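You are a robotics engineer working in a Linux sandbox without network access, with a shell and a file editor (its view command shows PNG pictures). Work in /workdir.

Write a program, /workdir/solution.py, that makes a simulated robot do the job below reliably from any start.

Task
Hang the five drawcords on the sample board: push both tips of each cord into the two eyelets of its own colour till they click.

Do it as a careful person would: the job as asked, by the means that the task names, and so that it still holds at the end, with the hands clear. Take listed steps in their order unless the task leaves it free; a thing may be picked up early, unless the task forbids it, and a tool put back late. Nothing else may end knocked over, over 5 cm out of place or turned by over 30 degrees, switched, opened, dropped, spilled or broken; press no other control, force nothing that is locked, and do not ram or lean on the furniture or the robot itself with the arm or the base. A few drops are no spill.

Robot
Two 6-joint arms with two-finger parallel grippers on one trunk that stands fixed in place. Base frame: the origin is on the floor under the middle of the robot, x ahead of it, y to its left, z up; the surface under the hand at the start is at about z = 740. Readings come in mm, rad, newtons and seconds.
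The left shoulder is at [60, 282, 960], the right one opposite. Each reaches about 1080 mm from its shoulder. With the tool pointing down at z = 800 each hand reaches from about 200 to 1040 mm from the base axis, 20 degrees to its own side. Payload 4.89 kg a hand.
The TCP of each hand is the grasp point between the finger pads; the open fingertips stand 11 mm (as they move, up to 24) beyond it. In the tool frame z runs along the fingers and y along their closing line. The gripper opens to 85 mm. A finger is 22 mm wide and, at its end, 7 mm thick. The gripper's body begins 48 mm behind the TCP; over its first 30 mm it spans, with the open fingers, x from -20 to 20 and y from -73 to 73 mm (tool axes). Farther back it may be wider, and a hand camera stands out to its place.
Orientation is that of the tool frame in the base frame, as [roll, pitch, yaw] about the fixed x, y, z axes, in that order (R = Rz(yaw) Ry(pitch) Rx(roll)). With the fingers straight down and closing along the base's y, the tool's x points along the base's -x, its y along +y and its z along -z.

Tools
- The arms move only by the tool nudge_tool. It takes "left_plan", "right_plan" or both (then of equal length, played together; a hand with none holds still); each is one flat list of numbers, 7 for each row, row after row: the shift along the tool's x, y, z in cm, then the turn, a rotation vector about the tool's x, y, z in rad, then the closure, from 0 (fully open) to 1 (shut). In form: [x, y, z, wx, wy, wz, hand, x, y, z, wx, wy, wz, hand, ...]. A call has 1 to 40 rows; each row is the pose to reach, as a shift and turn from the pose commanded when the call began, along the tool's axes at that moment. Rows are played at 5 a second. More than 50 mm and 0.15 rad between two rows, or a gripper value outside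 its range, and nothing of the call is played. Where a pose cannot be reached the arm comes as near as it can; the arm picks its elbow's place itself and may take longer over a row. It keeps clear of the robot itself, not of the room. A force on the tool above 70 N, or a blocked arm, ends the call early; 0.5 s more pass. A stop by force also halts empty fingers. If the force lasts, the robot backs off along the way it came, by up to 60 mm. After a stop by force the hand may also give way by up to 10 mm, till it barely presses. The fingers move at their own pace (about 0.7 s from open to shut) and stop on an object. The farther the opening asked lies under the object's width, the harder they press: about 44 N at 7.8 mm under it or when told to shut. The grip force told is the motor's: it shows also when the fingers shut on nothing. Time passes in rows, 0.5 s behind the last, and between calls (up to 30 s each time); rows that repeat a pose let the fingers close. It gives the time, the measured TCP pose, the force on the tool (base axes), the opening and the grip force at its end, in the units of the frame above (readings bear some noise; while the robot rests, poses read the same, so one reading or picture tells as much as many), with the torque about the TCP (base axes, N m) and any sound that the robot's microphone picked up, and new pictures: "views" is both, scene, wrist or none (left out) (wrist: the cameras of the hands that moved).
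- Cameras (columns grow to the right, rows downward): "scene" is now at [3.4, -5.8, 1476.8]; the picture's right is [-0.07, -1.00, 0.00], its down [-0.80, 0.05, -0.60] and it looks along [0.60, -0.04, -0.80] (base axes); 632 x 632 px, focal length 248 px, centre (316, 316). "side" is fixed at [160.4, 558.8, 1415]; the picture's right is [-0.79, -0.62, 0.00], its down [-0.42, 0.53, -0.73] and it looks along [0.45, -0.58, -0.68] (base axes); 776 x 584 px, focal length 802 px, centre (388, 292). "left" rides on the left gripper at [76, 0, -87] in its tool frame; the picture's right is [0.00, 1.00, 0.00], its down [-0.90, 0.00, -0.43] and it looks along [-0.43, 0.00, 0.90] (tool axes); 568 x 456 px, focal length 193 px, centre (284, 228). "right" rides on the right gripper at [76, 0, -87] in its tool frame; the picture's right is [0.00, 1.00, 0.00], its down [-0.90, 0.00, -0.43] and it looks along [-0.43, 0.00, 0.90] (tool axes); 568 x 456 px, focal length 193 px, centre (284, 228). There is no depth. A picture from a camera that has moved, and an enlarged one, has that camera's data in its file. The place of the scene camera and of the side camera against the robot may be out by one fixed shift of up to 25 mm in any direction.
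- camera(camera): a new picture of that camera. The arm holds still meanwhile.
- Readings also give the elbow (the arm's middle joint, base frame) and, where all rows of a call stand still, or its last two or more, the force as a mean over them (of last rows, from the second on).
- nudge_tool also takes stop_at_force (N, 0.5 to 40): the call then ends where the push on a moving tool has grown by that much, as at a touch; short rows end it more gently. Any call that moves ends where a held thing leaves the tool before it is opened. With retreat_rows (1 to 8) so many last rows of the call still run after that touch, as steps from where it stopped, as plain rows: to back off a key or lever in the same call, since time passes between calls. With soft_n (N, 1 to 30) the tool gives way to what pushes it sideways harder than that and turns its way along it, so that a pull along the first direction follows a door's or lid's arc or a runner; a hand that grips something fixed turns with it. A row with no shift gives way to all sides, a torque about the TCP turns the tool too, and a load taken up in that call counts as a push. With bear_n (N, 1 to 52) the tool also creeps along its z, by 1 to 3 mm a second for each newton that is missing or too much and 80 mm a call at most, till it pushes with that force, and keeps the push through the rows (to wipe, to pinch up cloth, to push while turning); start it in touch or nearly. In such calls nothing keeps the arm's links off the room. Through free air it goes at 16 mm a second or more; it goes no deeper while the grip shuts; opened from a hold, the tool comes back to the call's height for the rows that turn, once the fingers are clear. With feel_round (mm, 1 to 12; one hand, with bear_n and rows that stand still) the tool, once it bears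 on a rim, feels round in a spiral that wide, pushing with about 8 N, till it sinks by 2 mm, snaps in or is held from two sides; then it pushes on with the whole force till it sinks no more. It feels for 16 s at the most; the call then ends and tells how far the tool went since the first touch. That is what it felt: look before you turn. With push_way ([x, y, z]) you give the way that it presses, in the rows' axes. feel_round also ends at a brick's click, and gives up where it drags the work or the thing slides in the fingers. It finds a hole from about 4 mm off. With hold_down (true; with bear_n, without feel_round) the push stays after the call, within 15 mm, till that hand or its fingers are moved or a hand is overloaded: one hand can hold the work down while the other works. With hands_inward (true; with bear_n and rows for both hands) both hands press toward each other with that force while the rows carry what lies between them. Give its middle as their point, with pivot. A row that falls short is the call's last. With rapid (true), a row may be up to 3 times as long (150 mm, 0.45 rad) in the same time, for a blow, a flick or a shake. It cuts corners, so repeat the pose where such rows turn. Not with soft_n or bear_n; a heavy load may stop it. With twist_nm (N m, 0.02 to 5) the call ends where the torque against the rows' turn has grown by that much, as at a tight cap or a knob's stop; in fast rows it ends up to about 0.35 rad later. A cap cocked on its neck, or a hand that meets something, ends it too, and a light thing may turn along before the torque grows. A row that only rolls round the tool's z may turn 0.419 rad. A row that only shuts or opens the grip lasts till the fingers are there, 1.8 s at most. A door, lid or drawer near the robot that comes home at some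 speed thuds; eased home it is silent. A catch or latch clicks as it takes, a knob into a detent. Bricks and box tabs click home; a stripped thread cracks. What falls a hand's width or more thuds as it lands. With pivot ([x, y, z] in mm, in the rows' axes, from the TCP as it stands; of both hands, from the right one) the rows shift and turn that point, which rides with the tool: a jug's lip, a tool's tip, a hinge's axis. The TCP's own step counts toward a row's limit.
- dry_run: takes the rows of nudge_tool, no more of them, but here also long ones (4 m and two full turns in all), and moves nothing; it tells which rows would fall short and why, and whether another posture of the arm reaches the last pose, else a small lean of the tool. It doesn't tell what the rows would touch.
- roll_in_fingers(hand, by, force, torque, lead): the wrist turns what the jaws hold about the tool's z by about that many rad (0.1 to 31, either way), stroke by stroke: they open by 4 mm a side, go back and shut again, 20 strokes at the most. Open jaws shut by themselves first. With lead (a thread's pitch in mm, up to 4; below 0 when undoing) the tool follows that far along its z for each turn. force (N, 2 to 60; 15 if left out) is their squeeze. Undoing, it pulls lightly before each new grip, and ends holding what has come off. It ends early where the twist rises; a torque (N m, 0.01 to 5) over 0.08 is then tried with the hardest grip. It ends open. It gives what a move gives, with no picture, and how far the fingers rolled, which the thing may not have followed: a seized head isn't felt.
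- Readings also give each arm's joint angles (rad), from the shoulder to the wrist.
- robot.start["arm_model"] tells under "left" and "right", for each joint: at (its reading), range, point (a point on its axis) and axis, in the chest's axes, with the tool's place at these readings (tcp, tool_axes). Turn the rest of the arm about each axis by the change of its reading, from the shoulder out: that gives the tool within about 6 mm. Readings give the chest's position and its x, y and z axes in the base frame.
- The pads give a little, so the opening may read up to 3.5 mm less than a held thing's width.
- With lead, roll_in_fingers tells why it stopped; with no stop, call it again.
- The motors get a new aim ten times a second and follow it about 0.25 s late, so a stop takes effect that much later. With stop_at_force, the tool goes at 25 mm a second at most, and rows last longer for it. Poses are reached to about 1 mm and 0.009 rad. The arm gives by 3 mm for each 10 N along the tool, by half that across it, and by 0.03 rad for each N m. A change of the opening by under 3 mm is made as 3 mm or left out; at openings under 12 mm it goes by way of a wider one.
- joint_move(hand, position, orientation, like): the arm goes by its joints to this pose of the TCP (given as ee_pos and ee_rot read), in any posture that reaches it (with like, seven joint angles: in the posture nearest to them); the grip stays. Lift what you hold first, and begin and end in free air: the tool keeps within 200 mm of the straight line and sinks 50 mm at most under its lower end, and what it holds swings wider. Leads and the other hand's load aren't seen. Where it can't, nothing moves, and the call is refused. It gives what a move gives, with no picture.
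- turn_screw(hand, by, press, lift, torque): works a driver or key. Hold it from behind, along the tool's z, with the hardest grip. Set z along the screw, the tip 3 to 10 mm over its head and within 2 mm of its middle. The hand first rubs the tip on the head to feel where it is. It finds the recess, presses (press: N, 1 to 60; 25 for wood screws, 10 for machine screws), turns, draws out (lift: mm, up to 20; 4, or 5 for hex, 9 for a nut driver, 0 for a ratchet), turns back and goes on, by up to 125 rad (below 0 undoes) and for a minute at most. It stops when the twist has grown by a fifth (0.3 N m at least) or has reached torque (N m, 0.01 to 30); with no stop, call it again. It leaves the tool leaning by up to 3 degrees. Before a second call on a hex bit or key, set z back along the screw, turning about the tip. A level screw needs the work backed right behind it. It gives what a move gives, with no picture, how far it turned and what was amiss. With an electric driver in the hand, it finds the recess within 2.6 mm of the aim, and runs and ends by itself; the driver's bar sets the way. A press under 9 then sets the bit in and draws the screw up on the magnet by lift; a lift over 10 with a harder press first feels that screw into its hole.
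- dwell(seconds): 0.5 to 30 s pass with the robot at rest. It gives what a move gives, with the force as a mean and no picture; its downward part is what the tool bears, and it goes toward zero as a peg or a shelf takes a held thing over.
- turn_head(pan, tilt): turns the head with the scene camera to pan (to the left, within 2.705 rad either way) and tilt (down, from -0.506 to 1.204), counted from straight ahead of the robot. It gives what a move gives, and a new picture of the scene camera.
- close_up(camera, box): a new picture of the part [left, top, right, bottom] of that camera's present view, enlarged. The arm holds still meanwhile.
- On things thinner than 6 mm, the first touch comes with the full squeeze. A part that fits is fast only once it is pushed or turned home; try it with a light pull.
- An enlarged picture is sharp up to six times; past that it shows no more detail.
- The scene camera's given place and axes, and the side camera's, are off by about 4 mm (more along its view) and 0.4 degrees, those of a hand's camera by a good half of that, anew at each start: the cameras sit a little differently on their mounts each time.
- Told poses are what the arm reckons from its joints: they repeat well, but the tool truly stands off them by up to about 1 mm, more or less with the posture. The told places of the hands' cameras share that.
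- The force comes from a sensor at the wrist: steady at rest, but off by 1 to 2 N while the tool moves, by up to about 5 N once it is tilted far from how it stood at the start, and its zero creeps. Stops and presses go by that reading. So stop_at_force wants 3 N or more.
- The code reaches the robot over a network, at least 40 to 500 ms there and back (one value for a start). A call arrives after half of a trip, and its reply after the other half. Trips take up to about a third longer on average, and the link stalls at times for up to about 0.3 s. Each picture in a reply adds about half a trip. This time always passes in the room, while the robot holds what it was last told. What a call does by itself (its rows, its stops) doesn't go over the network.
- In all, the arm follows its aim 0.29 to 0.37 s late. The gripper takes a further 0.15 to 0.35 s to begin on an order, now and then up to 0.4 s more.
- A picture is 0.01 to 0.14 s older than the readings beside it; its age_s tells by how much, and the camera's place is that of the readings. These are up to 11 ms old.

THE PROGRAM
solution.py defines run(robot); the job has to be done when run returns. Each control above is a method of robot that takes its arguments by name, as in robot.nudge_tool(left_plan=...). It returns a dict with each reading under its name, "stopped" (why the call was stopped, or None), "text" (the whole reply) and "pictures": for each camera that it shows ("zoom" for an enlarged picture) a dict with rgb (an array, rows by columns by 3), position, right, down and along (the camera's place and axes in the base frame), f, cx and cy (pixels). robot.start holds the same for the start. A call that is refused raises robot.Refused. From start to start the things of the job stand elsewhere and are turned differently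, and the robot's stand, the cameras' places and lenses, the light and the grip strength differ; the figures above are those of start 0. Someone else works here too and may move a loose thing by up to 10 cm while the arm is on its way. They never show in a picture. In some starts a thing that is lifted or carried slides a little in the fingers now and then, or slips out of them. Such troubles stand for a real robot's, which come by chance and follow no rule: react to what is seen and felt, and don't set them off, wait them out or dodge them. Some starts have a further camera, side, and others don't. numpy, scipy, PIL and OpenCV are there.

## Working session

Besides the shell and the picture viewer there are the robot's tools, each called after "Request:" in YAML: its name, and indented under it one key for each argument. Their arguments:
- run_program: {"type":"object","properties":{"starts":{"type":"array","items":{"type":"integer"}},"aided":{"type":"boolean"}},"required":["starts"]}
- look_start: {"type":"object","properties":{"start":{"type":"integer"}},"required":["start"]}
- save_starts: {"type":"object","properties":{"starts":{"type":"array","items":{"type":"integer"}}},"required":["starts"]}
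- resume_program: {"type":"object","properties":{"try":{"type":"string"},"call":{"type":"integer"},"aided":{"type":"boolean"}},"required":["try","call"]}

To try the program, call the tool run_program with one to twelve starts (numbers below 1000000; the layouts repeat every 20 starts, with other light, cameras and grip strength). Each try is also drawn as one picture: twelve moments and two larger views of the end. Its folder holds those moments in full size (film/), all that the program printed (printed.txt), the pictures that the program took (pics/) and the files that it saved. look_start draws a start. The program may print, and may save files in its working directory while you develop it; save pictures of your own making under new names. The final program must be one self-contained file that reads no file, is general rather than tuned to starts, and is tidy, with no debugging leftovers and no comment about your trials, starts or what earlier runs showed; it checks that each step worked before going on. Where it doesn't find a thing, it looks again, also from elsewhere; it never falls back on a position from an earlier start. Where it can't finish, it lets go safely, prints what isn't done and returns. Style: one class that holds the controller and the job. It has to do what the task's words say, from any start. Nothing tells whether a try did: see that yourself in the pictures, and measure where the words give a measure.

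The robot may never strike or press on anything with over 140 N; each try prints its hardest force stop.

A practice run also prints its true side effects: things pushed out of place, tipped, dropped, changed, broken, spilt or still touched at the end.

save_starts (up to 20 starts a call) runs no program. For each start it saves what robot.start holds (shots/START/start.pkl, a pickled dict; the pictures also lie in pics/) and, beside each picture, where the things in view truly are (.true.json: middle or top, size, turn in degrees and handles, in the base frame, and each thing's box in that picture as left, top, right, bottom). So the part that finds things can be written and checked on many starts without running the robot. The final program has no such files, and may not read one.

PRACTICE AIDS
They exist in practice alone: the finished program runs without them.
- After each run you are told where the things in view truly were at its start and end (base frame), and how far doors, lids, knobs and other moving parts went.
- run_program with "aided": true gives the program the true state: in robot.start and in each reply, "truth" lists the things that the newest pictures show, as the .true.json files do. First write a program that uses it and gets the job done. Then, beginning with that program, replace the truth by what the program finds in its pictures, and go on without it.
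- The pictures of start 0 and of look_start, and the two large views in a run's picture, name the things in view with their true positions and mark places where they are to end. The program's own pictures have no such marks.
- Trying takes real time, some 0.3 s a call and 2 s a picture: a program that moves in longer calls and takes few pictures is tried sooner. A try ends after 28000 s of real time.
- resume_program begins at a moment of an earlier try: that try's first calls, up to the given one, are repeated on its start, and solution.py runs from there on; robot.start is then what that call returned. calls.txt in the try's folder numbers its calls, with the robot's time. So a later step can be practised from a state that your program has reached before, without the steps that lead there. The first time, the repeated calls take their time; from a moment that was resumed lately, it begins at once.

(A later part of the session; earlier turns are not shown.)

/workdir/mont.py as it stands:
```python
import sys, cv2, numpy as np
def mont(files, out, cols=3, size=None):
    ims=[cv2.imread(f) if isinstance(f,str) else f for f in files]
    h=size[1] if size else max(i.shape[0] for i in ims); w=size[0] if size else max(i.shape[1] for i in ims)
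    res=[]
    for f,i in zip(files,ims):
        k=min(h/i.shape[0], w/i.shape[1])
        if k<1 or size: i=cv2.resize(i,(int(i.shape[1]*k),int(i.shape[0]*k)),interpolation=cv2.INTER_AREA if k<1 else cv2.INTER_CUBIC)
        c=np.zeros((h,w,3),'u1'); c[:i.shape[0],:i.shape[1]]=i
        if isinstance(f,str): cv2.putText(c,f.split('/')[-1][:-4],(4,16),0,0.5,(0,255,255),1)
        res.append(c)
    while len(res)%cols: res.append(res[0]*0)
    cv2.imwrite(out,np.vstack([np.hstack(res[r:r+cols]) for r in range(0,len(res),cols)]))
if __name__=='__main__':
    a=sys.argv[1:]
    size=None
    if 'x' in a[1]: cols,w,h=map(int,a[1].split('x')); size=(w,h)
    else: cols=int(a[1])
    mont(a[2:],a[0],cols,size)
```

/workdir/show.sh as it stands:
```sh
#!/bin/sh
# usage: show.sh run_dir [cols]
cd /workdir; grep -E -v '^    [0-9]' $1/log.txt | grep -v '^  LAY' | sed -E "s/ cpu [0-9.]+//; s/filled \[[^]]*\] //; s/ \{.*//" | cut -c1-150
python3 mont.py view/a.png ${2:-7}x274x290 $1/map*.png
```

```bash
cd /workdir; sed -n 1,430p hanger.py
```

```text
"""Hang the five drawcords on the sample board.

The robot maps the table with its hand cameras, does one step and maps it again. A step either lays a cord
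aside, or plugs a cord's first tip and leaves the second one lying in front of it, or plugs that second tip.

Lengths are in mm and angles in rad. A spot is (x, y, yaw) on the table, a pose is (x, y, z, yaw, pitch, roll)
counted from fingers straight down, and a table map is an array with one cell for each square millimetre.
"""
from types import SimpleNamespace

import cv2
import numpy as np
from scipy import ndimage
from scipy.optimize import least_squares
from scipy.spatial.transform import Rotation

COLOURS = ("red", "yellow", "blue", "white", "black")
RED, YELLOW, BLUE, WHITE, BLACK, BARE, OTHER, UNSEEN = range(8)

TABLE_Z = 740.0
MAP_ORIGIN, MAP_SHAPE = np.array([150.0, -550.0]), (950, 1100)
TIP_RADIUS, PIN_LENGTH = 6.0, 16.0
EYELET_PITCH, EYELET_HEIGHT = 40.0, 52.0
EYELETS = np.array([[0.0, (4.5 - k) * EYELET_PITCH, EYELET_HEIGHT] for k in range(10)])
BOARD_LENGTH, BOARD_DEPTH, BOARD_HEIGHT = 418.0, 25.0, 86.0
LOW, BULKY, TALL = 12.0, 60.0, 300.0  # heights assumed for cords, for other things, and for walls and stands
LOOP_LENGTH, LOOP_WIDTH = 165.0, 90.0  # the strip that a hung cord takes before its eyelets
FREE_TIP = np.array([-175.0, -115.0])  # where the bend in a half-hung cord puts its free tip, from the left eyelet

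SIDES = {"left": 1, "right": -1}
ARM_AXIS, ARM_OFFSET, ARM_SPAN = np.array([60.0, 420.0]), 134.0, 803.0
WRIST_AHEAD, WRIST_LEVEL, WRIST_RANGE = 100.0, 718.0, 2.98
DOWN = np.diag([-1.0, 1.0, -1.0])
FINGER_SIDE, FINGER_PAD, FINGER_END = 11.0, 1.5, 8.0
FINGER_LENGTH = 24.0  # from the TCP to the ends of nearly shut fingers
CLEAR_OF_FINGERS = 0.04  # the slope in a hand's picture below which the fingers may show
AJAR, SHUT = 0.75, 1.0
HOLD_BACK = 14.0  # from the front of a barrel to where it is gripped
SLANT = 1.4  # run over drop when a cord is laid down: enough to keep it drawn out
HOVER_Z, CARRY_Z, SURVEY_Z = 880.0, 1090.0, 1120.0
MAX_STEPS = 70


def turn(yaw):
    """Rotation by yaw about the vertical."""
    return Rotation.from_euler("z", yaw).as_matrix()


def lattice(*axes):
    """All combinations of the given coordinates, as an array of points."""
    return np.stack(np.meshgrid(*axes, indexing="ij"), axis=-1).astype(float)


def patch(along, across, step=1.0):
    """Points that fill a rectangle given by its two (low, high) ranges."""
    return lattice(*(np.arange(low, high + 0.01, step) for low, high in (along, across))).reshape(-1, 2)


def placed(spot, local):
    """Base-frame places of points given in the level frame of a spot (x, y, yaw); heights count from the table."""
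    local = np.asarray(local, float)
    size = local.shape[-1]
    return local @ turn(spot[2])[:size, :size].T + (spot[0], spot[1], TABLE_Z)[:size]


def disc(radius):
    return cv2.getStructuringElement(cv2.MORPH_ELLIPSE, (2 * radius + 1,) * 2)


def grown(mask, radius):
    return cv2.dilate(mask.astype(np.uint8), disc(radius)) > 0


def opened(mask, radius):
    return cv2.morphologyEx(mask.astype(np.uint8), cv2.MORPH_OPEN, disc(radius)) > 0


def sample(grid, places):
    """A table map's values at base-frame places."""
    cells = np.rint(places[..., :2] - MAP_ORIGIN).astype(int)
    return grid[cells[..., 0].clip(0, MAP_SHAPE[0] - 1), cells[..., 1].clip(0, MAP_SHAPE[1] - 1)]


def outline(corners):
    """A table map that is true within the hull of the given places."""
    cells = np.rint(corners[..., 1::-1] - MAP_ORIGIN[::-1]).astype(np.int32).reshape(-1, 2)
    return cv2.fillConvexPoly(np.zeros(MAP_SHAPE, np.uint8), cv2.convexHull(cells), 1) > 0


def project(view, points):
    """Pixel (column, row) of base-frame points."""
    local = (points - view.position) @ view.axes
    return view.centre + view.f * local[..., :2] / np.maximum(local[..., 2:], 1.0)


def rectify(view, image, points):
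    """The image's values at a 2-D lattice of base-frame points; NaN outside the picture."""
    pixels = project(view, points).astype(np.float32)
    return cv2.remap(image, pixels[..., 0], pixels[..., 1], cv2.INTER_LINEAR, borderValue=(np.nan,) * 3)


def tints_of(rgb):
    """Log brightness, log red/green and log blue/green of each pixel, relative to the wood around it."""
    log = np.log(cv2.GaussianBlur(rgb.astype(np.float32), (0, 0), 0.7) + 4.0)
    tints = np.dstack([log[..., 1], log[..., 0] - log[..., 1], log[..., 2] - log[..., 1]])
    brown = (abs(tints[..., 1] - 0.38) < 0.2) & (abs(tints[..., 2] + 0.36) < 0.24)
    overall = np.median(tints[brown] if brown.any() else tints.reshape(-1, 3), axis=0)
    wood = overall
    for _ in range(3):
        weight = (abs(tints - wood) < (0.7, 0.1, 0.1)).all(axis=-1)[..., None].astype(np.float32)
        wood = ((cv2.blur(tints * weight, (61, 61)) + 0.02 * overall)
                / (cv2.blur(weight, (61, 61))[..., None] + 0.02))
    return tints - wood


def classify(tints):
    """A colour, BARE, OTHER or UNSEEN for each tint."""
    light, red, blue = np.moveaxis(tints, -1, 0)
    cool = blue - red
    return np.select(
        [np.isnan(light), (blue < -0.25) & (light > 0.0), red > 0.17, cool > 0.95,
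         (cool > 0.3) & (blue > 0.14) & (light > 0.4), (cool > 0.27) & (light <= 0.4), light > 0.6],
        [UNSEEN, YELLOW, RED, BLUE, WHITE, BLACK, OTHER], BARE).astype(np.uint8)


def steepest(places, slope):
    """Where a slope peaks, to a fraction of a step."""
    peak = int(np.argmax(slope))
    near = slice(max(peak - 6, 0), peak + 7)
    return np.average(places[near], weights=np.maximum(slope[near] - 0.4 * slope[peak], 0.0) + 1e-9)


def mount_error(view, tcp, axes, opening):
    """How far a hand camera truly sits from its told place (tool axes), from the open fingers' grey sides."""
    image = np.log(view.rgb.astype(np.float32) + 4.0)
    edge = opening / 2 + FINGER_PAD
    across, along = edge + np.arange(-8.0, 8.0, 0.1), FINGER_END + np.arange(-9.0, 9.0, 0.1)
    middle = np.arange(-12.0, -4.0, 0.5)

    def brightness(y, z):
        return rectify(view, image, tcp + lattice([FINGER_SIDE], y, z)[0] @ axes.T).mean(axis=-1)

    sides, ends = [], []
    for sign in (1, -1):
        rim, side, link = (np.nan_to_num(brightness(sign * (across + shift), middle).mean(axis=1))
                           for shift in (0.0, 2.5, 6.5))
        inner = steepest(across, ndimage.gaussian_filter1d(rim, 2.5, order=1) * (side - link).clip(0.0))
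        contrast = (brightness(sign * (inner + np.arange(0.5, 2.0, 0.2)), along).mean(axis=0)
                    - brightness(sign * (inner - np.arange(0.4, 1.0, 0.2)), along).mean(axis=0))
        sides.append(sign * inner)
        ends.append(steepest(along, -ndimage.gaussian_filter1d(contrast.clip(0.0), 3.0, order=1)))
    if abs(ends[0] - ends[1]) > 2.5:
        return None
    told = (view.position - tcp) @ axes
    seen = np.array([FINGER_SIDE, np.mean(sides), np.mean(ends)])
    scale = 2 * edge / (sides[0] - sides[1])
    return np.array([FINGER_SIDE, 0.0, FINGER_END]) + scale * (told - seen) - told


def find_panels(view):
    """The board's rough spot and its colours from left to right, or None where the view shows no such row."""
    labels = classify(view.tints).astype(np.float32)
    marks = np.vstack([lattice([0.0], [-30, 0, 30], [42, 58]).reshape(-1, 3),
                       lattice([5.0, 20.0], [-32, 32], [BOARD_HEIGHT]).reshape(-1, 3)])
    marks = marks + lattice([0.0], np.arange(2, -3, -1) * 2 * EYELET_PITCH, [0.0]).reshape(5, 1, 3)
    places = patch((450, 950), (-250, 250), 5.0)
    best, found = 2.8, None
    for yaw in np.radians(np.arange(-24, 25, 4)):
        points = np.pad(places, ((0, 0), (0, 1)))[:, None] + placed((0, 0, yaw), marks.reshape(-1, 3))
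        pixels = project(view, points).astype(np.float32)
        seen = cv2.remap(labels, pixels[..., 0], pixels[..., 1], cv2.INTER_NEAREST, borderValue=UNSEEN)
        shares = np.stack([(seen.reshape(len(places), 5, -1) == colour).mean(axis=2) for colour in range(5)], axis=2)
        order = shares.argmax(axis=2)
        scores = shares.max(axis=2).sum(axis=1) * (np.sort(order, axis=1) == range(5)).all(axis=1)
        index = int(scores.argmax())
        if scores[index] > best:
            best, found = scores[index], (np.append(places[index], yaw), order[index].tolist())
    return found


def fit_eyelets(view, board):
    """The board's spot that puts its ten eyelets where the view shows dark holes in metal rings, or None."""
    image = np.log(view.rgb.astype(np.float32) + 4.0)
    radius = np.linalg.norm(lattice(*[np.arange(-7.0, 7.1, 0.5)] * 2), axis=-1)
    ring = ((radius > 3.0) & (radius < 5.5)).astype(np.float32)
    hole = (radius < 2.0).astype(np.float32)
    for window in (16.0, 4.0):
        offsets = lattice([0.0], *[np.arange(-window - 7, window + 7.1, 0.5)] * 2)[0]
        pixels = []
        for eyelet in EYELETS:
            points = placed(board, eyelet + offsets)
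            seen = np.nan_to_num(rectify(view, image, points).min(axis=-1))
            mean = cv2.filter2D(seen, -1, ring / ring.sum())
            spread = np.sqrt(np.abs(cv2.filter2D(seen ** 2, -1, ring / ring.sum()) - mean ** 2))
            match = (mean - spread - cv2.filter2D(seen, -1, hole / hole.sum()))[14:-14, 14:-14]
            pixels.append(project(view, points[14:-14, 14:-14].reshape(-1, 3)[match.argmax()]))
        fit = least_squares(lambda s: (project(view, placed(s[:3], EYELETS + (0, 0, s[3]))) - pixels).ravel(),
                            np.append(board, 0.0), loss="cauchy", x_scale=(1, 1, 0.005, 1))
        board = fit.x[:3]
    agreeing = np.linalg.norm(fit.fun.reshape(-1, 2), axis=1) < 2.0
    return board if agreeing.sum() >= 8 and abs(fit.x[3]) < 5.0 else None


def table_edge(view, board):
    """Where the table ends before the board: the first sharp line that runs across the view."""
    along = np.arange(-600.0, -300.0)
    tints = rectify(view, view.tints, placed(board, lattice(along, np.arange(-300.0, 300.0, 3.0), [0.0])[:, :, 0]))
    change = np.linalg.norm(tints[6:] - tints[:-6], axis=-1)
    sharp = (change > 0.2).sum(axis=1) > 0.45 * np.maximum(np.isfinite(change).sum(axis=1), 60)
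    return along[3:-3][sharp].max() if sharp.any() else along[0]


def table_labels(view, board):
    """A table map of what the view shows at the tips' height, with the board and what it hides left unseen."""
    level = TABLE_Z + TIP_RADIUS
    tints = rectify(view, view.tints, lattice(*(low + np.arange(size) for low, size in zip(MAP_ORIGIN, MAP_SHAPE)),
                                              [level])[:, :, 0])
    labels = classify(tints)
    neutral = (labels == WHITE) | (labels == BLACK)
    neutral_near_blue = neutral & grown(labels == BLUE, 1)
    neutral &= ~neutral_near_blue
    light = cv2.GaussianBlur(np.where(neutral, tints[..., 0] - 0.33, 0.0), (0, 0), 1.5)
    labels[neutral] = np.where(light[neutral] > 0.0, WHITE, BLACK)
    labels[neutral_near_blue] = BLUE
    corners = placed(board, lattice([-2.0, BOARD_DEPTH + 5], [-BOARD_LENGTH / 2 - 3, BOARD_LENGTH / 2 + 3],
                                    [0.0, BOARD_HEIGHT + 4]).reshape(-1, 3)) - view.position
    labels[outline(view.position + corners * (level - view.position[2]) / corners[:, 2:])] = UNSEEN
    return labels


def find_tips(mask):
    """Up to two spots (x, y, yaw) of the fronts of the tip barrels in one cord's mask, best first."""
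    parts = ((1.0, patch((-19, -1), (-4, 4), 2.0)), (0.3, patch((-24, -21), (-2, 2), 2.0)),
             (-0.3, patch((-19, -1), (8, 10), 2.0)), (-0.3, patch((-19, -1), (-10, -8), 2.0)),
             (-0.2, patch((1, 3), (4, 6))), (-0.2, patch((1, 3), (-6, -4))),
             (-0.1, patch((-28, -25), (5, 7))), (-0.1, patch((-28, -25), (-7, -5))),
             (-0.15, patch((19, 29), (-3, 3), 2.0)), (0.3, patch((-2, -1), (-5, 5))))
    shape = np.vstack([points for _, points in parts]) + (10.0, 0.0)
    weights = np.concatenate([np.full(len(points), weight / len(points)) for weight, points in parts])
    tail = lattice(np.arange(-19.0, -35.0, -3.0), np.linspace(-1, 1, 13))
    tail[..., 1] *= 0.5 * -tail[..., 0] - 7.0
    middles = np.argwhere(cv2.erode(mask.astype(np.uint8), disc(4))) + MAP_ORIGIN
    if not len(middles):
        return []
    yaws = np.radians(np.arange(-180, 180, 4))
    scores = np.stack([sample(mask, middles[:, None] + placed((0, 0, yaw), shape)) @ weights
                       + 0.4 * sample(mask, middles[:, None, None] + placed((0, 0, yaw), tail)).any(axis=2).mean(axis=1)
                       for yaw in yaws], axis=1)
    tips = []
    while len(tips) < 2 and scores.max() > 1.6:
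        middle, yaw = np.unravel_index(scores.argmax(), scores.shape)
        near = np.linalg.norm(middles - middles[middle], axis=1)
        good = (scores - scores.max() + 0.06).clip(0.0) * (near < 4)[:, None] * (np.cos(yaws - yaws[yaw]) > 0.9)
        heading = np.angle(good.sum(axis=0) @ np.exp(1j * yaws))
        front = good.sum(axis=1) @ middles / good.sum() + placed((0, 0, heading), (10.0, 0.0))
        tips.append(np.append(front, heading))
        scores[(abs((middles - middles[middle]) @ turn(heading)[:2, :2]) < (18, 8)).all(axis=1)] = 0.0
    return tips


def heading(hand, place):
    """The tool's yaw at which the wrist stands in the middle of its range."""
    x, y = place[:2] - ARM_AXIS * (1, SIDES[hand])
    return np.arctan2(y, x) + SIDES[hand] * np.arcsin(ARM_OFFSET / np.hypot(x, y))


def wrist_yaw(hand, spot):
    """The yaw nearest to the spot's that the wrist can take there."""
    middle = heading(hand, spot)
    return middle + np.clip((spot[2] - middle + np.pi) % (2 * np.pi) - np.pi, -WRIST_RANGE, WRIST_RANGE)


def longest_reach(z):
    """How far from its first axis an arm holds the tool upright at this height."""
    return np.hypot(np.sqrt(ARM_SPAN ** 2 - (z - WRIST_LEVEL) ** 2) + WRIST_AHEAD, ARM_OFFSET)


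def reaches(hand, places):
    """Whether the hand can work at these places, clear of the resting hand and of the walls."""
    x, y = places[..., 0], places[..., 1] * SIDES[hand]
    radius = np.hypot(x - ARM_AXIS[0], y - ARM_AXIS[1])
    return (radius > 330.0) & (radius < longest_reach(HOVER_Z)) & (y > -140.0) & (y < 340.0)


def upright(hand, place, z, yaw):
    """The pose with the fingers straight down over a place, drawn in as far as the arm's length asks."""
    axis = ARM_AXIS * (1, SIDES[hand])
    arm = place[:2] - axis
    return np.array([*(axis + arm * min(1.0, longest_reach(z) / np.linalg.norm(arm))), z, yaw, 0.0, 0.0])


def tool_axes(pose):
    return Rotation.from_euler("ZYX", pose[3:]).as_matrix() @ DOWN


def hand_fits(heights, spots, thickness):
    """For each spot, whether the hand can come down round something this thick without meeting anything."""
    inner = thickness / 2 + 3.0
    parts = ((patch((-12, 12), (inner, 20), 2.0), 0.0), (patch((-12, 12), (-20, -inner), 2.0), 0.0),
             (patch((-16, 16), (-44, 44), 4.0), LOW), (patch((-24, 24), (-68, 68), 4.0), BULKY),
             (patch((-104, 48), (-48, 48), 8.0), BOARD_HEIGHT), (patch((-32, 32), (-80, 80), 8.0), BOARD_HEIGHT))
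    points = np.vstack([points for points, _ in parts])
    room = np.concatenate([np.full(len(points), height) for points, height in parts])
    return np.array([(sample(heights, placed(spot, points)) > room).sum() <= 1 for spot in spots], bool)


def find_cord(mask):
    """The most cord-like group of cells in one colour's mask, or None."""
    count, groups = cv2.connectedComponents(grown(mask, 10).astype(np.uint8))
    thick = np.bincount(groups[opened(mask, 4)], minlength=count)
    thin = np.bincount(groups[mask], minlength=count) - thick
    scores = (thin + 2 * np.minimum(thick, 600)) * (thin > 0.5 * thick) * (thin > 300)
    return mask & (groups == scores.argmax()) if scores.any() else None


def pinch_spots(cord):
    """Spots along a cord's bare stretches, those farthest from its tips first."""
    barrels = opened(cord, 4)
    depth = cv2.GaussianBlur(cord.astype(np.float32), (0, 0), 1.5)
    places = np.argwhere((depth > 0.6) & ~grown(barrels, 14))[::3] + MAP_ORIGIN
    yaws = np.radians(np.arange(0, 180, 10))
    line = patch((-11, 11), (0, 0))
    along = np.stack([sample(depth, places[:, None] + placed((0, 0, yaw), line)).mean(axis=1) for yaw in yaws], axis=1)
    if not len(places):
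        return np.zeros((0, 3))
    merit = 60.0 * along.max(axis=1)
    if barrels.any():
        merit += sample(ndimage.distance_transform_edt(~barrels), places).clip(0.0, 125.0)
    order = [index for index in np.argsort(-merit) if along[index].max() > 0.5]
    return np.column_stack([places, yaws[along.argmax(axis=1)]])[order]


class CordHanger:
    """Drives the two arms and hangs the cords. A step that goes wrong raises RuntimeError."""

    def __init__(self, robot):
        self.robot = robot
        self.readings = robot.start
        self.closure = dict.fromkeys(SIDES, 0.0)
        self.mount = {hand: np.zeros(3) for hand in SIDES}
        self.lens = {hand: self.lens_of(hand, robot.start["pictures"][hand]) for hand in SIDES}
        self.snapped = False
        self.board = None
        self.edge = None  # where the table ends, in the board's frame
        self.order = []  # the colours along the board, from left to right
        self.labels = np.full(MAP_SHAPE, UNSEEN, np.uint8)
        self.heights = np.zeros(MAP_SHAPE)
        self.cords = {}  # the cells of each cord that is not hung yet
        self.filled = set()  # the eyelets with a tip in them, as last seen
        self.clicked = set()  # those whose tip was heard to go home
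        self.grip_z = TABLE_Z + FINGER_LENGTH  # the TCP's height when the held thing lay on the table
        self.refuge = None  # the spot where a held tip is to be put back if its step fails
        self.misses = []  # the spots where a grasp failed
        self.target = None

    # Motion

    def pose(self, hand):
        position = np.array(self.readings[hand + "_ee_pos"])
        angles = Rotation.from_matrix(self.axes(hand) @ DOWN).as_euler("ZYX")
        middle = heading(hand, position)
        return np.array([*position, middle + (angles[0] - middle + np.pi) % (2 * np.pi) - np.pi, *angles[1:]])

    def axes(self, hand):
        return Rotation.from_euler("xyz", self.readings[hand + "_ee_rot"]).as_matrix()

    def opening(self, hand):
        return self.readings[hand + "_gripper_width"]

    def holds(self, hand):
        return self.closure[hand] == SHUT and self.opening(hand) > 1.5

    def heard(self, sound):
        return any(line.startswith("heard") and sound in line for line in self.readings["text"].splitlines())

    def play(self, rows, **options):
        """Play up to 40 poses for each hand in one call."""
        plans = {}
        for hand, poses in rows.items():
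            position, axes = self.pose(hand)[:3], self.axes(hand)
            plans[hand + "_plan"] = [
                float(value) for pose in poses for value in (
                    *((pose[:3] - position) @ axes / 10.0),
                    *Rotation.from_matrix(axes.T @ tool_axes(pose)).as_rotvec(), self.closure[hand])]
        self.readings = self.robot.nudge_tool(**plans, **options)
        self.snapped |= self.heard("snap")
        if self.heard("pop") and self.target is not None:
            self.clicked -= set(self.eyelets_of(self.target))

    def rows_through(self, hand, path, step):
        rows = [self.pose(hand)]
        for pose in path:
            change = pose - rows[-1]
            count = int(max(np.linalg.norm(change[:3]) / step, np.linalg.norm(change[3:]) / 0.12)) + 1
            rows += list(np.linspace(rows[-1], pose, count + 1)[1:])
        return rows[1:]

    def move(self, paths, step=40.0):
        """Take the hands together through their lists of poses, at most step mm a row."""
        rows = {hand: self.rows_through(hand, path, step) for hand, path in paths.items() if path}
        length = max(map(len, rows.values()), default=0)
        rows = {hand: poses + poses[-1:] * (length - len(poses)) for hand, poses in rows.items()}
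        for first in range(0, length, 40):
            self.play({hand: poses[first:first + 40] for hand, poses in rows.items()})
            if self.readings["stopped"]:
                raise RuntimeError(f"a move was stopped: {self.readings['stopped']}")
        for hand, poses in rows.items():
            if np.linalg.norm(self.pose(hand)[:3] - poses[-1][:3]) > 12.0:
                raise RuntimeError(f"the {hand} hand fell short")

    def feel(self, hand, pose, force, step=3.0):
        """Go slowly toward a pose; true if a touch ended the move."""
        self.play({hand: self.rows_through(hand, [pose], step)[:40]}, stop_at_force=force)
        return bool(self.readings["stopped"])

    def set_fingers(self, hand, closure):
        self.closure[hand] = closure
        self.play({hand: [self.pose(hand)]})

    def rise(self, hand, z):
        """The way straight up to a height."""
        pose = self.pose(hand)
        levels = np.linspace(pose[2], z, max(int(np.ceil((z - pose[2] - 3.0) / 80.0)), 0) + 1)[1:]
        return [upright(hand, pose, level, pose[3]) for level in levels]

    def rest(self, hand):
        """The way to where a hand waits while the other works."""
        return self.rise(hand, HOVER_Z) + [np.array([470.0, 330.0 * SIDES[hand], SURVEY_Z, 0.0, 0.0, 0.0])]

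    # Seeing
```

```bash
cd /workdir; sed -n 430,840p hanger.py
```

```text
    # Seeing

    def lens_of(self, hand, picture):
        """A hand camera's full view in the tool frame."""
        axes = self.axes(hand)
        return SimpleNamespace(
            position=(np.array(picture["position"]) - self.readings[hand + "_ee_pos"]) @ axes,
            axes=axes.T @ np.column_stack([picture[name] for name in ("right", "down", "along")]),
            f=picture["f"], centre=np.array([picture["cx"], picture["cy"]]), size=picture["rgb"].shape[1::-1])

    def look(self, hand, points, with_fingers=False):
        """A hand camera's view, enlarged to take in the given points."""
        lens, axes = self.lens[hand], self.axes(hand)
        pixels = project(lens, (points.reshape(-1, 3) - self.pose(hand)[:3]) @ axes)
        bottom = lens.size[1] if with_fingers else lens.centre[1] + CLEAR_OF_FINGERS * lens.f
        pixels = pixels.clip(0, (lens.size[0], bottom))
        box = [int(value) for value in (*pixels.min(axis=0), *pixels.max(axis=0))]
        picture = self.robot.close_up(camera=hand, box=box)["pictures"]["zoom"]
        view = SimpleNamespace(
            rgb=picture["rgb"], tints=tints_of(picture["rgb"]), position=picture["position"] + axes @ self.mount[hand],
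            axes=np.column_stack([picture[name] for name in ("right", "down", "along")]),
            f=picture["f"], centre=np.array([picture["cx"], picture["cy"]]) - 0.5)
        view.tints[max(int(view.centre[1] + CLEAR_OF_FINGERS * view.f), 0):] = np.nan
        return view

    def calibrate(self, hand):
        """Find where the hand's camera truly sits, from the open fingers."""
        for _ in range(4):
            tcp, axes = self.pose(hand)[:3], self.axes(hand)
            view = self.look(hand, tcp + lattice([FINGER_SIDE], [-56, 56], [-18, 22]) @ axes.T, with_fingers=True)
            error = mount_error(view, tcp, axes, self.opening(hand))
            if error is not None:
                self.mount[hand] = error
                return
            self.move({hand: [self.pose(hand) - (30.0, 0, 0, 0, 0, 0)]})

    def locate_board(self):
        """Find the board from high up, then measure it by its eyelets from near by."""
        for hand, x, y in (("right", 500, -20), ("left", 500, 60), ("right", 440, -120), ("left", 600, 0)):
            self.move({other: self.rest(other) for other in SIDES})
            self.move({hand: [np.array([x, y, 1060.0, 0.0, -0.45, 0.0])]})
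            found = find_panels(self.look(hand, lattice([520, 950], [-380, 380], [TABLE_Z, TABLE_Z + BOARD_HEIGHT])))
            if found is None:
                continue
            rough, self.order = found
            self.move({hand: [np.array([*placed(rough, (-140.0, 0.0, 170.0)), rough[2], -0.65, 0.0])]})
            view = self.look(hand, placed(rough, lattice([0.0], [-230, 230], [0.0, BOARD_HEIGHT])))
            self.board = fit_eyelets(view, rough)
            if self.board is not None:
                return True
        return False

    def map_area(self, hand, along, across):
        """Look at a rectangle given in the board's frame and enter it in the table map."""
        view = self.look(hand, placed(self.board, lattice(along, across, [0.0, EYELET_HEIGHT])))
        self.enter(view, outline(placed(self.board, lattice(along, across))))
        return view

    def enter(self, view, area):
        labels = table_labels(view, self.board)
        fresh = (labels != UNSEEN) & (area | (self.labels == UNSEEN))
        self.labels[fresh] = labels[fresh]

    def stand_over(self, along, lean):
        self.move({hand: self.rise(hand, HOVER_Z) + [
            np.array([*placed(self.board, (along, 170.0 * side)), SURVEY_Z, self.board[2], -lean, 0.0])]
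            for hand, side in SIDES.items()})

    def survey(self):
        """Map the table before the board, and behind it too if a cord is missing, and see which eyelets are filled."""
        self.labels[:] = UNSEEN
        self.filled = set()
        self.stand_over(-140.0, -0.25)
        views = [self.map_area(hand, (-510, -230), (0, 380 * side)) for hand, side in SIDES.items()]
        if self.edge is None:
            self.edge = max(table_edge(view, self.board) for view in views)
        self.stand_over(-140.0, 0.1)
        for hand, side in SIDES.items():
            view = self.map_area(hand, (-230, 50), (0, 380 * side))
            self.filled |= {k for k in range(len(EYELETS)) if EYELETS[k, 1] * side > 0 and self.shows_tip(view, k)}
        self.clicked &= self.filled
        self.read_map()
        if any(colour not in self.cords or not find_tips(self.cords[colour]) for colour in self.pending()):
            self.stand_over(-20.0, 0.35)
            for hand, side in SIDES.items():
                self.map_area(hand, (20, 320), (0, 340 * side))
            self.read_map()

    def shows_tip(self, view, eyelet):
        barrel = lattice(np.arange(-20.0, -9.0), np.arange(-3.0, 4.0), [0.0])[:, :, 0]
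        labels = classify(rectify(view, view.tints, placed(self.board, EYELETS[eyelet] + barrel)))
        return (labels == self.order[eyelet // 2]).mean() > 0.5

    def read_map(self):
        """Work out from the table map where the loose cords lie and how high things stand."""
        self.labels[self.strip((-900, self.edge), (-900, 900))] = UNSEEN
        taken = (self.labels != BARE) & (self.labels != UNSEEN)
        bulky = grown(opened(~opened(~taken, 1), 13), 7)
        self.heights = np.where(opened(taken, 1), LOW, 0.0)
        self.heights[bulky] = BULKY
        self.heights[bulky & self.strip((BOARD_DEPTH + 40, 900), (-900, 900))] = TALL
        for eyelet in self.filled:
            self.heights[self.strip((-70, 0), EYELETS[eyelet, 1] + (-TIP_RADIUS, TIP_RADIUS))] = BULKY
        self.heights[self.strip((0, BOARD_DEPTH), (-BOARD_LENGTH / 2, BOARD_LENGTH / 2))] = BOARD_HEIGHT
        cords = {colour: find_cord((self.labels == colour) & ~bulky) for colour in self.pending()}
        self.cords = {colour: cord for colour, cord in cords.items() if cord is not None}

    # Planning

    def strip(self, along, across):
        """A table map of a rectangle given in the board's frame."""
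        return outline(placed(self.board, lattice(along, across)))

    def eyelets_of(self, colour):
        """The colour's left and right eyelet."""
        return 2 * self.order.index(colour), 2 * self.order.index(colour) + 1

    def pending(self):
        return [colour for colour in self.order if not self.clicked.issuperset(self.eyelets_of(colour))]

    def lane(self, colour):
        """A table map of where the colour's cord will hang."""
        middle = EYELETS[list(self.eyelets_of(colour)), 1].mean()
        return self.strip((-LOOP_LENGTH, 0), (middle - LOOP_WIDTH / 2, middle + LOOP_WIDTH / 2))

    def room(self, colour):
        """A table map of what hanging the colour takes: its lane, and the place where its free tip comes down."""
        along, across = EYELETS[self.eyelets_of(colour)[0], :2] + FREE_TIP
        return self.lane(colour) | self.strip((along - 50, along + 50), (across - 45, across + 50))

    def hands_for(self, colour):
        """The hands that reach the colour's eyelets, the nearer one first."""
        eyelets = placed(self.board, EYELETS[list(self.eyelets_of(colour))])
        hands = sorted(SIDES, key=lambda hand: -SIDES[hand] * eyelets[:, 1].mean())
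        return [hand for hand in hands if reaches(hand, eyelets).all()] or hands[:1]

    def grasps(self, colour, hand, by_tip):
        """The spots where the hand can take a cord by a tip, or else by its bare length, best first."""
        cord = self.cords.get(colour)
        if cord is None:
            return []
        if by_tip:
            spots = [np.append(placed(tip, (-HOLD_BACK - 2.0, 0.0)), tip[2]) for tip in find_tips(cord)]
        else:
            spots = [spot + (0, 0, flip) for spot in pinch_spots(cord)
                     for flip in ((0, np.pi) if np.cos(spot[2]) > 0 else (np.pi, 0))]
        spots = [np.append(spot[:2], wrist_yaw(hand, spot)) for spot in spots if reaches(hand, spot)
                 and sum(np.linalg.norm(spot[:2] - miss[:2]) < 10.0 for miss in self.misses) < 2]
        fits = hand_fits(self.heights, spots, 2 * TIP_RADIUS if by_tip else 8.0)
        return [spot for spot, fit in zip(spots, fits) if fit]

    def tip_grasps(self, colour):
        """Each (hand, spot) that takes one of the cord's tips and can bring it to its eyelet."""
        return [(hand, spot) for hand in self.hands_for(colour) for spot in self.grasps(colour, hand, True)]

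    def lies_under(self, colour):
        """The cords that seem to lie across this one: it shows in pieces and they touch it."""
        cord = self.cords[colour]
        _, pieces = cv2.connectedComponents(cord.astype(np.uint8))
        if (np.bincount(pieces[cord]) > 100).sum() < 2:
            return set()
        near = grown(cord, 2)
        return {other for other, cells in self.cords.items() if other != colour and (cells & near).sum() > 10}

    def in_the_way(self, colour):
        """The loose cords that lie in a colour's room or across its cord, the uppermost first."""
        room = self.room(colour)
        others = {other for other, cells in self.cords.items() if other != colour and (cells & room).sum() > 40}
        return sorted(others | self.lies_under(colour), key=lambda other: len(self.lies_under(other)))

    def bends_right(self, colour, spot):
        """Whether the cord lies to the right of this tip, as it does for the tip that belongs on the left."""
        middle = np.argwhere(self.cords[colour]).mean(axis=0) + MAP_ORIGIN
        return (middle - spot[:2]) @ turn(spot[2])[:2, 1] < 0.0

    def parking_spot(self, colour, hand):
        """The cost and the best place to lay a cord aside: the spot of its middle, with the yaw toward its tips."""
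        pending = self.pending()
        cost = 6.0 * grown((self.heights > 0) & ~grown(self.cords[colour], 3), 10)
        cost += 100.0 * (grown((self.heights > LOW) | (self.labels == UNSEEN), 25) | self.strip((-70, 900), (-900, 900)))
        for other in self.order:
            if other not in pending:
                cost += 30.0 * grown(self.lane(other), 15)
            elif pending.index(other) < pending.index(colour):
                cost += (40.0 if other == self.target else 3.0) * grown(self.room(other), 10)
        places = placed(self.board, patch((-460, -80), (-340, 340), 15.0))
        places = places[reaches(hand, places)]
        shape = np.vstack([patch((-10, 50), (-60, 60), 10.0), patch((60, 170), (-95, 95), 10.0)])
        options = []
        for yaw in self.board[2] + np.radians(np.arange(0, 360, 30)):
            left_tips = places + placed((0, 0, yaw), (130, 70))
            total = (sample(cost, places[:, None] + placed((0, 0, yaw), shape)).mean(axis=1)
                     + 0.3 * sample(cost, places[:, None] + placed((0, 0, yaw), shape + (50, 0))).mean(axis=1)
                     + 5.0 * ~np.any([reaches(owner, left_tips) for owner in self.hands_for(colour)], axis=0)
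                     + 50.0 * ~reaches(hand, places + placed((0, 0, yaw), (SLANT * 170, 0)))
                     + 0.1 * (1.0 - np.cos(yaw - self.board[2])))
            options.append((total.min(), np.append(places[total.argmin()], yaw)))
        return min(options, key=lambda option: option[0])

    # Handling

    def pick(self, hand, colour, spot, by_tip):
        """Hover over a spot, look again from near by, and take the cord there."""
        other = next(name for name in SIDES if name != hand)
        self.closure[hand] = AJAR
        self.misses.append(spot)
        self.move({other: self.rest(other),
                   hand: [upright(hand, spot, z, spot[2]) for z in (HOVER_Z + 100.0, HOVER_Z)]})
        self.enter(self.look(hand, placed(spot, lattice([-75, 40], [-65, 65], [0.0]))),
                   outline(placed(spot, lattice([-75, 40], [-65, 65]))))
        self.read_map()
        spots = [seen for seen in self.grasps(colour, hand, by_tip)
                 if np.linalg.norm(seen[:2] - spot[:2]) < 25.0 and abs(seen[2] - spot[2]) < 0.7]
        if not spots:
            raise RuntimeError(f"the {COLOURS[colour]} cord can't be taken where it was seen")
        spot, level = spots[0], TABLE_Z + FINGER_LENGTH
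        self.move({hand: [upright(hand, spot, z, spot[2]) for z in (HOVER_Z - 10.0, level + 20.0)]})
        if not self.feel(hand, upright(hand, spot, level - 6.0, spot[2]), 4.0) or self.pose(hand)[2] > level + 2.5:
            raise RuntimeError("the fingers did not come down on the table")
        self.grip_z = self.pose(hand)[2] + 1.0
        self.move({hand: [upright(hand, spot, self.grip_z, spot[2])]})
        self.set_fingers(hand, SHUT)
        if not (10.0 < self.opening(hand) < 13.5 if by_tip else 1.5 < self.opening(hand) < 6.0):
            self.set_fingers(hand, AJAR)
            raise RuntimeError(f"the fingers missed the {COLOURS[colour]} cord")
        self.misses.pop()

    def lay(self, hand, end, trail, drop):
        """Lift the held cord clear, then bring it down this far on a slant to a pose, so that it trails out behind."""
        top = upright(hand, end[:2] + placed((0, 0, trail), (SLANT * drop, 0.0)), end[2] + drop, end[3])
        self.move({hand: self.rise(hand, CARRY_Z) + [upright(hand, top, CARRY_Z, top[3]), top]}, step=30.0)
        self.check_hold(hand)
        self.move({hand: [end]}, step=25.0)
        self.check_hold(hand)

    def check_hold(self, hand):
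        if not self.holds(hand):
            raise RuntimeError("the cord slipped out of the fingers")

    def let_go(self, hand):
        self.set_fingers(hand, AJAR)
        self.move({hand: self.rise(hand, HOVER_Z)})

    def put_down(self, hand):
        """Set what the hand holds on the table, clear of the board and the hung cords, and let go."""
        pose, spot = self.pose(hand), self.refuge
        if spot is None:
            along, across = (pose[:2] - self.board[:2]) @ turn(self.board[2])[:2, :2]
            spot = np.append(placed(self.board, (min(along, -LOOP_LENGTH - 20.0), across)), pose[3])
        if pose[2] > self.grip_z + 10.0:
            high = max(pose[2], self.grip_z + 70.0)
            back = placed(self.board, (-max(PIN_LENGTH + 10.0 - self.gap(hand), 0.0), 0.0)) - self.board[:2]
            self.move({hand: [upright(hand, pose[:2] + back, z, pose[3]) for z in (pose[2], high)]
                       + [upright(hand, spot, z, spot[2]) for z in (high, self.grip_z + 25.0)]}, step=20.0)
            self.feel(hand, upright(hand, spot, self.grip_z, spot[2]), 4.0)
        self.let_go(hand)

    def at_eyelet(self, hand, eyelet, gap, above=0.0):
        """The pose that holds a tip in line with an eyelet, with this gap between its barrel and the board."""
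        place = placed(self.board, EYELETS[eyelet] - (HOLD_BACK + gap, 0, 0))
        return upright(hand, place, self.grip_z + EYELET_HEIGHT - TIP_RADIUS + above, self.board[2])

    def gap(self, hand):
        """How far the held barrel is from the board."""
        return (self.board[:2] - self.pose(hand)[:2]) @ turn(self.board[2])[:2, 0] - HOLD_BACK

    def plug(self, hand, eyelet):
        """Push the held tip straight into an eyelet till it clicks, feeling for the hole if it misses, and let go."""
        self.snapped = False
        for spread in (0.0, 4.0, 9.0):
            self.move({hand: [self.at_eyelet(hand, eyelet, PIN_LENGTH + 5.0)]}, step=8.0)
            aim = self.at_eyelet(hand, eyelet, 0.0)
            if spread:
                self.play({hand: [self.pose(hand)] * 3}, bear_n=8.0, feel_round=spread, push_way=[-1.0, 0.0, 0.0])
                aim[:3] = self.pose(hand)[:3] + turn(aim[3])[:, 0] * self.gap(hand)
            aim[:3] += turn(aim[3])[:, 0] * 16.0
            for force in (22.0, 40.0):
                if not self.snapped:
                    self.feel(hand, aim, force)
                if self.gap(hand) > PIN_LENGTH / 2:
                    break
            if self.snapped:
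                self.clicked.add(eyelet)
                self.let_go(hand)
                return
            self.check_hold(hand)
        raise RuntimeError("the tip did not click into its eyelet")

    def hang_first(self, hand, colour, spot):
        """Plug one tip, with the rest of the cord laid out before the board."""
        side = 1 if self.bends_right(colour, spot) else -1
        eyelet = self.eyelets_of(colour)[0 if side > 0 else 1]
        self.pick(hand, colour, spot, True)
        self.lay(hand, self.at_eyelet(hand, eyelet, PIN_LENGTH + 12.0), self.board[2] + np.pi + 0.2 * side, 200.0)
        self.plug(hand, eyelet)

    def hang_second(self, hand, colour, spot, eyelet):
        """Bring the free tip of a half-hung cord round to the other eyelet and plug it."""
        self.pick(hand, colour, spot, True)
        self.refuge = spot
        start, end = self.pose(hand), self.at_eyelet(hand, eyelet, PIN_LENGTH + 20.0, above=25.0)
        lifted = start + 0.1 * (end - start) + (0.0, 0.0, 50.0, 0.0, 0.0, 0.0)
        self.move({hand: [lifted, end, self.at_eyelet(hand, eyelet, PIN_LENGTH + 12.0)]}, step=25.0)
        self.check_hold(hand)
        self.plug(hand, eyelet)

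    def unplug(self, hand, eyelet):
        """Draw a tip out of its eyelet and put it on the table."""
        other = next(name for name in SIDES if name != hand)
        self.closure[hand] = AJAR
        self.grip_z = TABLE_Z + FINGER_LENGTH + 1.0
        self.move({other: self.rest(other), hand: [self.at_eyelet(hand, eyelet, 1.0, above) for above in (150.0, 35.0)]})
        if self.feel(hand, self.at_eyelet(hand, eyelet, 1.0), 5.0):
            raise RuntimeError("the fingers met something beside the eyelet")
        self.set_fingers(hand, SHUT)
        self.check_hold(hand)
        self.clicked.discard(eyelet)
        self.move({hand: [self.at_eyelet(hand, eyelet, PIN_LENGTH + 10.0)]}, step=4.0)
        self.put_down(hand)

    def lay_aside(self, colour):
        """Pinch a cord near its middle and lay it where it hinders least; false if no hand can take it."""
        options = [(*self.parking_spot(colour, hand), hand, spots[0])
                   for hand in SIDES if (spots := self.grasps(colour, hand, False))]
        if not options:
            return False
        _, goal, hand, spot = min(options, key=lambda option: option[0] - 0.002 * SIDES[option[2]] * option[3][1])
        self.pick(hand, colour, spot, False)
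        pinch = self.pose(hand)[[0, 1, 3]]
        yaw = wrist_yaw(hand, goal + (0, 0, np.pi / 2 if self.bends_right(colour, pinch) else -np.pi / 2))
        self.lay(hand, upright(hand, goal, self.grip_z + 15.0, yaw), goal[2], 170.0)
        self.feel(hand, upright(hand, goal, self.grip_z + 1.0, yaw), 4.0)
        self.let_go(hand)
        return True

    # The job

    def finish_cord(self, colour):
        """Go on with a cord that has a tip in an eyelet; one that can't be finished as it lies is drawn out again."""
        left, right = self.eyelets_of(colour)
        hands = self.hands_for(colour)
        loose = [eyelet for eyelet in (left, right) if eyelet in self.filled - self.clicked]
        if loose:
            return self.unplug(hands[0], loose[0])
        done, free = (left, right) if left in self.clicked else (right, left)
        grasps = self.tip_grasps(colour)
        if not grasps:
            return self.unplug(hands[0], done)
        return self.hang_second(grasps[0][0], colour, grasps[0][1], free)

    def begin_cord(self, colour):
        """Make room for a cord, or make its left tip easy to take, or else plug that tip; false if nothing can be done."""
        if any(self.lay_aside(other) for other in self.in_the_way(colour)):
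            return True
        grasps = sorted(self.tip_grasps(colour), key=lambda grasp: not self.bends_right(colour, grasp[1]))
        if not (grasps and self.bends_right(colour, grasps[0][1])) and self.lay_aside(colour):
            return True
        if grasps:
            self.hang_first(grasps[0][0], colour, grasps[0][1])
        return bool(grasps)

    def step(self):
        """Do the next thing. Cords are hung from left to right, so that free tips land clear of those that hang."""
        self.refuge = None
        for self.target in self.pending():
            if self.filled & set(self.eyelets_of(self.target)):
                self.finish_cord(self.target)
                return
        for self.target in self.pending():
            if self.target in self.cords and self.begin_cord(self.target):
                return
        self.misses.clear()
        raise RuntimeError("no cord that is left can be taken")

    def free_hands(self):
        """After a setback, leave nothing held and both hands above the work."""
        for hand in SIDES:
            for action in (self.put_down if self.holds(hand) else self.let_go, self.let_go):
                try:
                    action(hand)
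                    break
                except (RuntimeError, self.robot.Refused) as trouble:
                    print(f"While freeing the {hand} hand: {trouble}")

    def run(self):
        self.move({hand: self.rest(hand) for hand in SIDES})
        for hand in SIDES:
            self.calibrate(hand)
        if not self.locate_board():
            print("Not done: the sample board was not found, so no cord is hung.")
            return
        for _ in range(MAX_STEPS):
            try:
                self.survey()
                if not self.pending():
                    print("All five cords are hung.")
                    return
                self.step()
            except (RuntimeError, self.robot.Refused) as trouble:
                print(f"Setback: {trouble}")
                self.free_hands()
        print("Not done: not hung by both tips:", ", ".join(COLOURS[colour] for colour in self.pending()))


def run(robot):
    CordHanger(robot).run()
```

```bash
cd /workdir; ./show.sh runs/014_start11; ls runs/014_start11 runs/014_start11/film; ls runs
```

```text
BOARD [739.89  -8.98  -0.01] [0, 1, 2, 3, 4]
SURVEY 1 call 17 t 17.3 clicked 0 edge -500.0
  PICK left yellow [507.  163.   -1.4] pinch target red
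SURVEY 2 call 37 t 50.0 clicked 0 edge -500.0
  PICK left red [564.   114.     1.22] pinch target red
SURVEY 3 call 57 t 84.1 clicked 0 edge -500.0
  PICK left red [379.9  243.17   0.3 ] tip target red
  PLUG left 0 True t 6.0 seat [-1.55  0.85 -0.5   0.    0.01  0.  ]
SURVEY 4 call 78 t 117.0 clicked 1 edge -500.0
  FREE red 0 [ -87. -140.] -70
  PICK left red [649.08  45.99  -1.21] tip target red
  PLUG left 1 True t 8.0 seat [ 0.16  0.55 -1.    0.01  0.01  0.  ]
SURVEY 5 call 99 t 147.7 clicked 2 edge -500.0
  PICK left white [587.    2.    0.7] pinch target yellow
SURVEY 6 call 119 t 181.1 clicked 2 edge -500.0
  PICK left yellow [406.54  31.8    0.2 ] tip target yellow
  PLUG left 2 True t 6.1 seat [-2.62  0.64 -0.1   0.    0.    0.  ]
SURVEY 7 call 140 t 213.3 clicked 3 edge -500.0
  FREE yellow 2 [-164. -138.] -92
  PICK left yellow [577.58 -31.    -1.61] tip target yellow
  PLUG left 3 True t 8.0 seat [ 1.99  0.54 -0.3  -0.    0.01  0.  ]
SURVEY 8 call 161 t 245.9 clicked 4 edge -500.0
  PICK right black [ 456.   -144.      1.22] pinch target blue
SURVEY 9 call 181 t 277.4 clicked 4 edge -500.0
  PICK right blue [832.59 -32.62   0.85] tip target blue
  SETBACK the blue cord can't be taken where it was seen
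SURVEY 10 call 194 t 289.8 clicked 4 edge -500.0
  PICK right blue [888.   -83.     0.35] pinch target blue
SURVEY 11 call 211 t 322.2 clicked 4 edge -500.0
  PICK right black [ 278.   -163.      1.57] pinch target blue
SURVEY 12 call 228 t 354.5 clicked 4 edge -500.0
  PICK right blue [ 420.   -184.      1.22] pinch target blue
SURVEY 13 call 245 t 386.1 clicked 4 edge -500.0
  PICK right blue [ 420.   -278.     -2.09] pinch target blue
SURVEY 14 call 262 t 418.1 clicked 4 edge -500.0
  PICK right blue [ 353.   -185.      1.22] pinch target blue
  SETBACK the blue cord can't be taken where it was seen
SURVEY 15 call 272 t 430.1 clicked 4 edge -500.0
  PICK right blue [ 352.   -186.     -1.92] pinch target blue
  SETBACK the blue cord can't be taken where it was seen
SURVEY 16 call 282 t 444.2 clicked 4 edge -500.0
  PICK right blue [ 373.   -202.      0.52] pinch target blue
  SETBACK the blue cord can't be taken where it was seen
SURVEY 17 call 292 t 455.0 clicked 4 edge -500.0
  PICK right blue [ 373.   -202.      0.52] pinch target blue
  SETBACK the blue cord can't be taken where it was seen
SURVEY 18 call 302 t 465.8 clicked 4 edge -500.0
  PICK right blue [ 384.  -193.     0.7] pinch target blue
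  SETBACK the blue cord can't be taken where it was seen
SURVEY 19 call 312 t 476.6 clicked 4 edge -500.0
  PICK right blue [ 381.  -195.     0.7] pinch target blue
  SETBACK the blue cord can't be taken where it was seen
SURVEY 20 call 322 t 487.4 clicked 4 edge -500.0
  PICK right blue [ 356.   -176.      1.05] pinch target blue
  SETBACK the blue cord can't be taken where it was seen
SURVEY 21 call 332 t 498.8 clicked 4 edge -500.0
  PICK right blue [ 358.   -175.      1.05] pinch target blue
  SETBACK the blue cord can't be taken where it was seen
SURVEY 22 call 342 t 511.0 clicked 4 edge -500.0
  PICK right blue [ 389.  -187.     0.7] pinch target blue
runs/014_start11:
calls.txt
film
film.png
log.txt
map01.png
map02.png
map03.png
map04.png
map05.png
map06.png
map07.png
map08.png
map09.png
map10.png
map11.png
map12.png
map13.png
map14.png
map15.png
map16.png
map17.png
map18.png
map19.png
map20.png
map21.png
map22.png
miss09.png
miss14.png
miss15.png
miss16.png
miss17.png
miss18.png
miss19.png
miss20.png
miss21.png
pics
printed.txt
solution.py
survey01.pkl
survey02.pkl
survey03.pkl
survey04.pkl
survey05.pkl
survey06.pkl
survey07.pkl
survey08.pkl
survey09.pkl
survey10.pkl
survey11.pkl
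survey12.pkl
survey13.pkl
survey14.pkl
survey15.pkl
survey16.pkl
survey17.pkl
survey18.pkl
survey19.pkl
survey20.pkl
survey21.pkl
survey22.pkl

runs/014_start11/film:
00_0s.png
01_22s.png
02_46s.png
03_79s.png
04_107s.png
05_140s.png
06_176s.png
07_221s.png
08_277s.png
09_366s.png
10_453s.png
11_539s.png
002_start0
003_start0
004_start0
005_start0
006_start0
007_start0
008_start111
008_start115
009_start101
009_start102
009_start103
009_start104
009_start105
009_start106
009_start107
009_start108
009_start109
009_start110
009_start112
009_start114
010_start0
011_start0
012_start0
013_start0
014_start1
014_start11
014_start15
```

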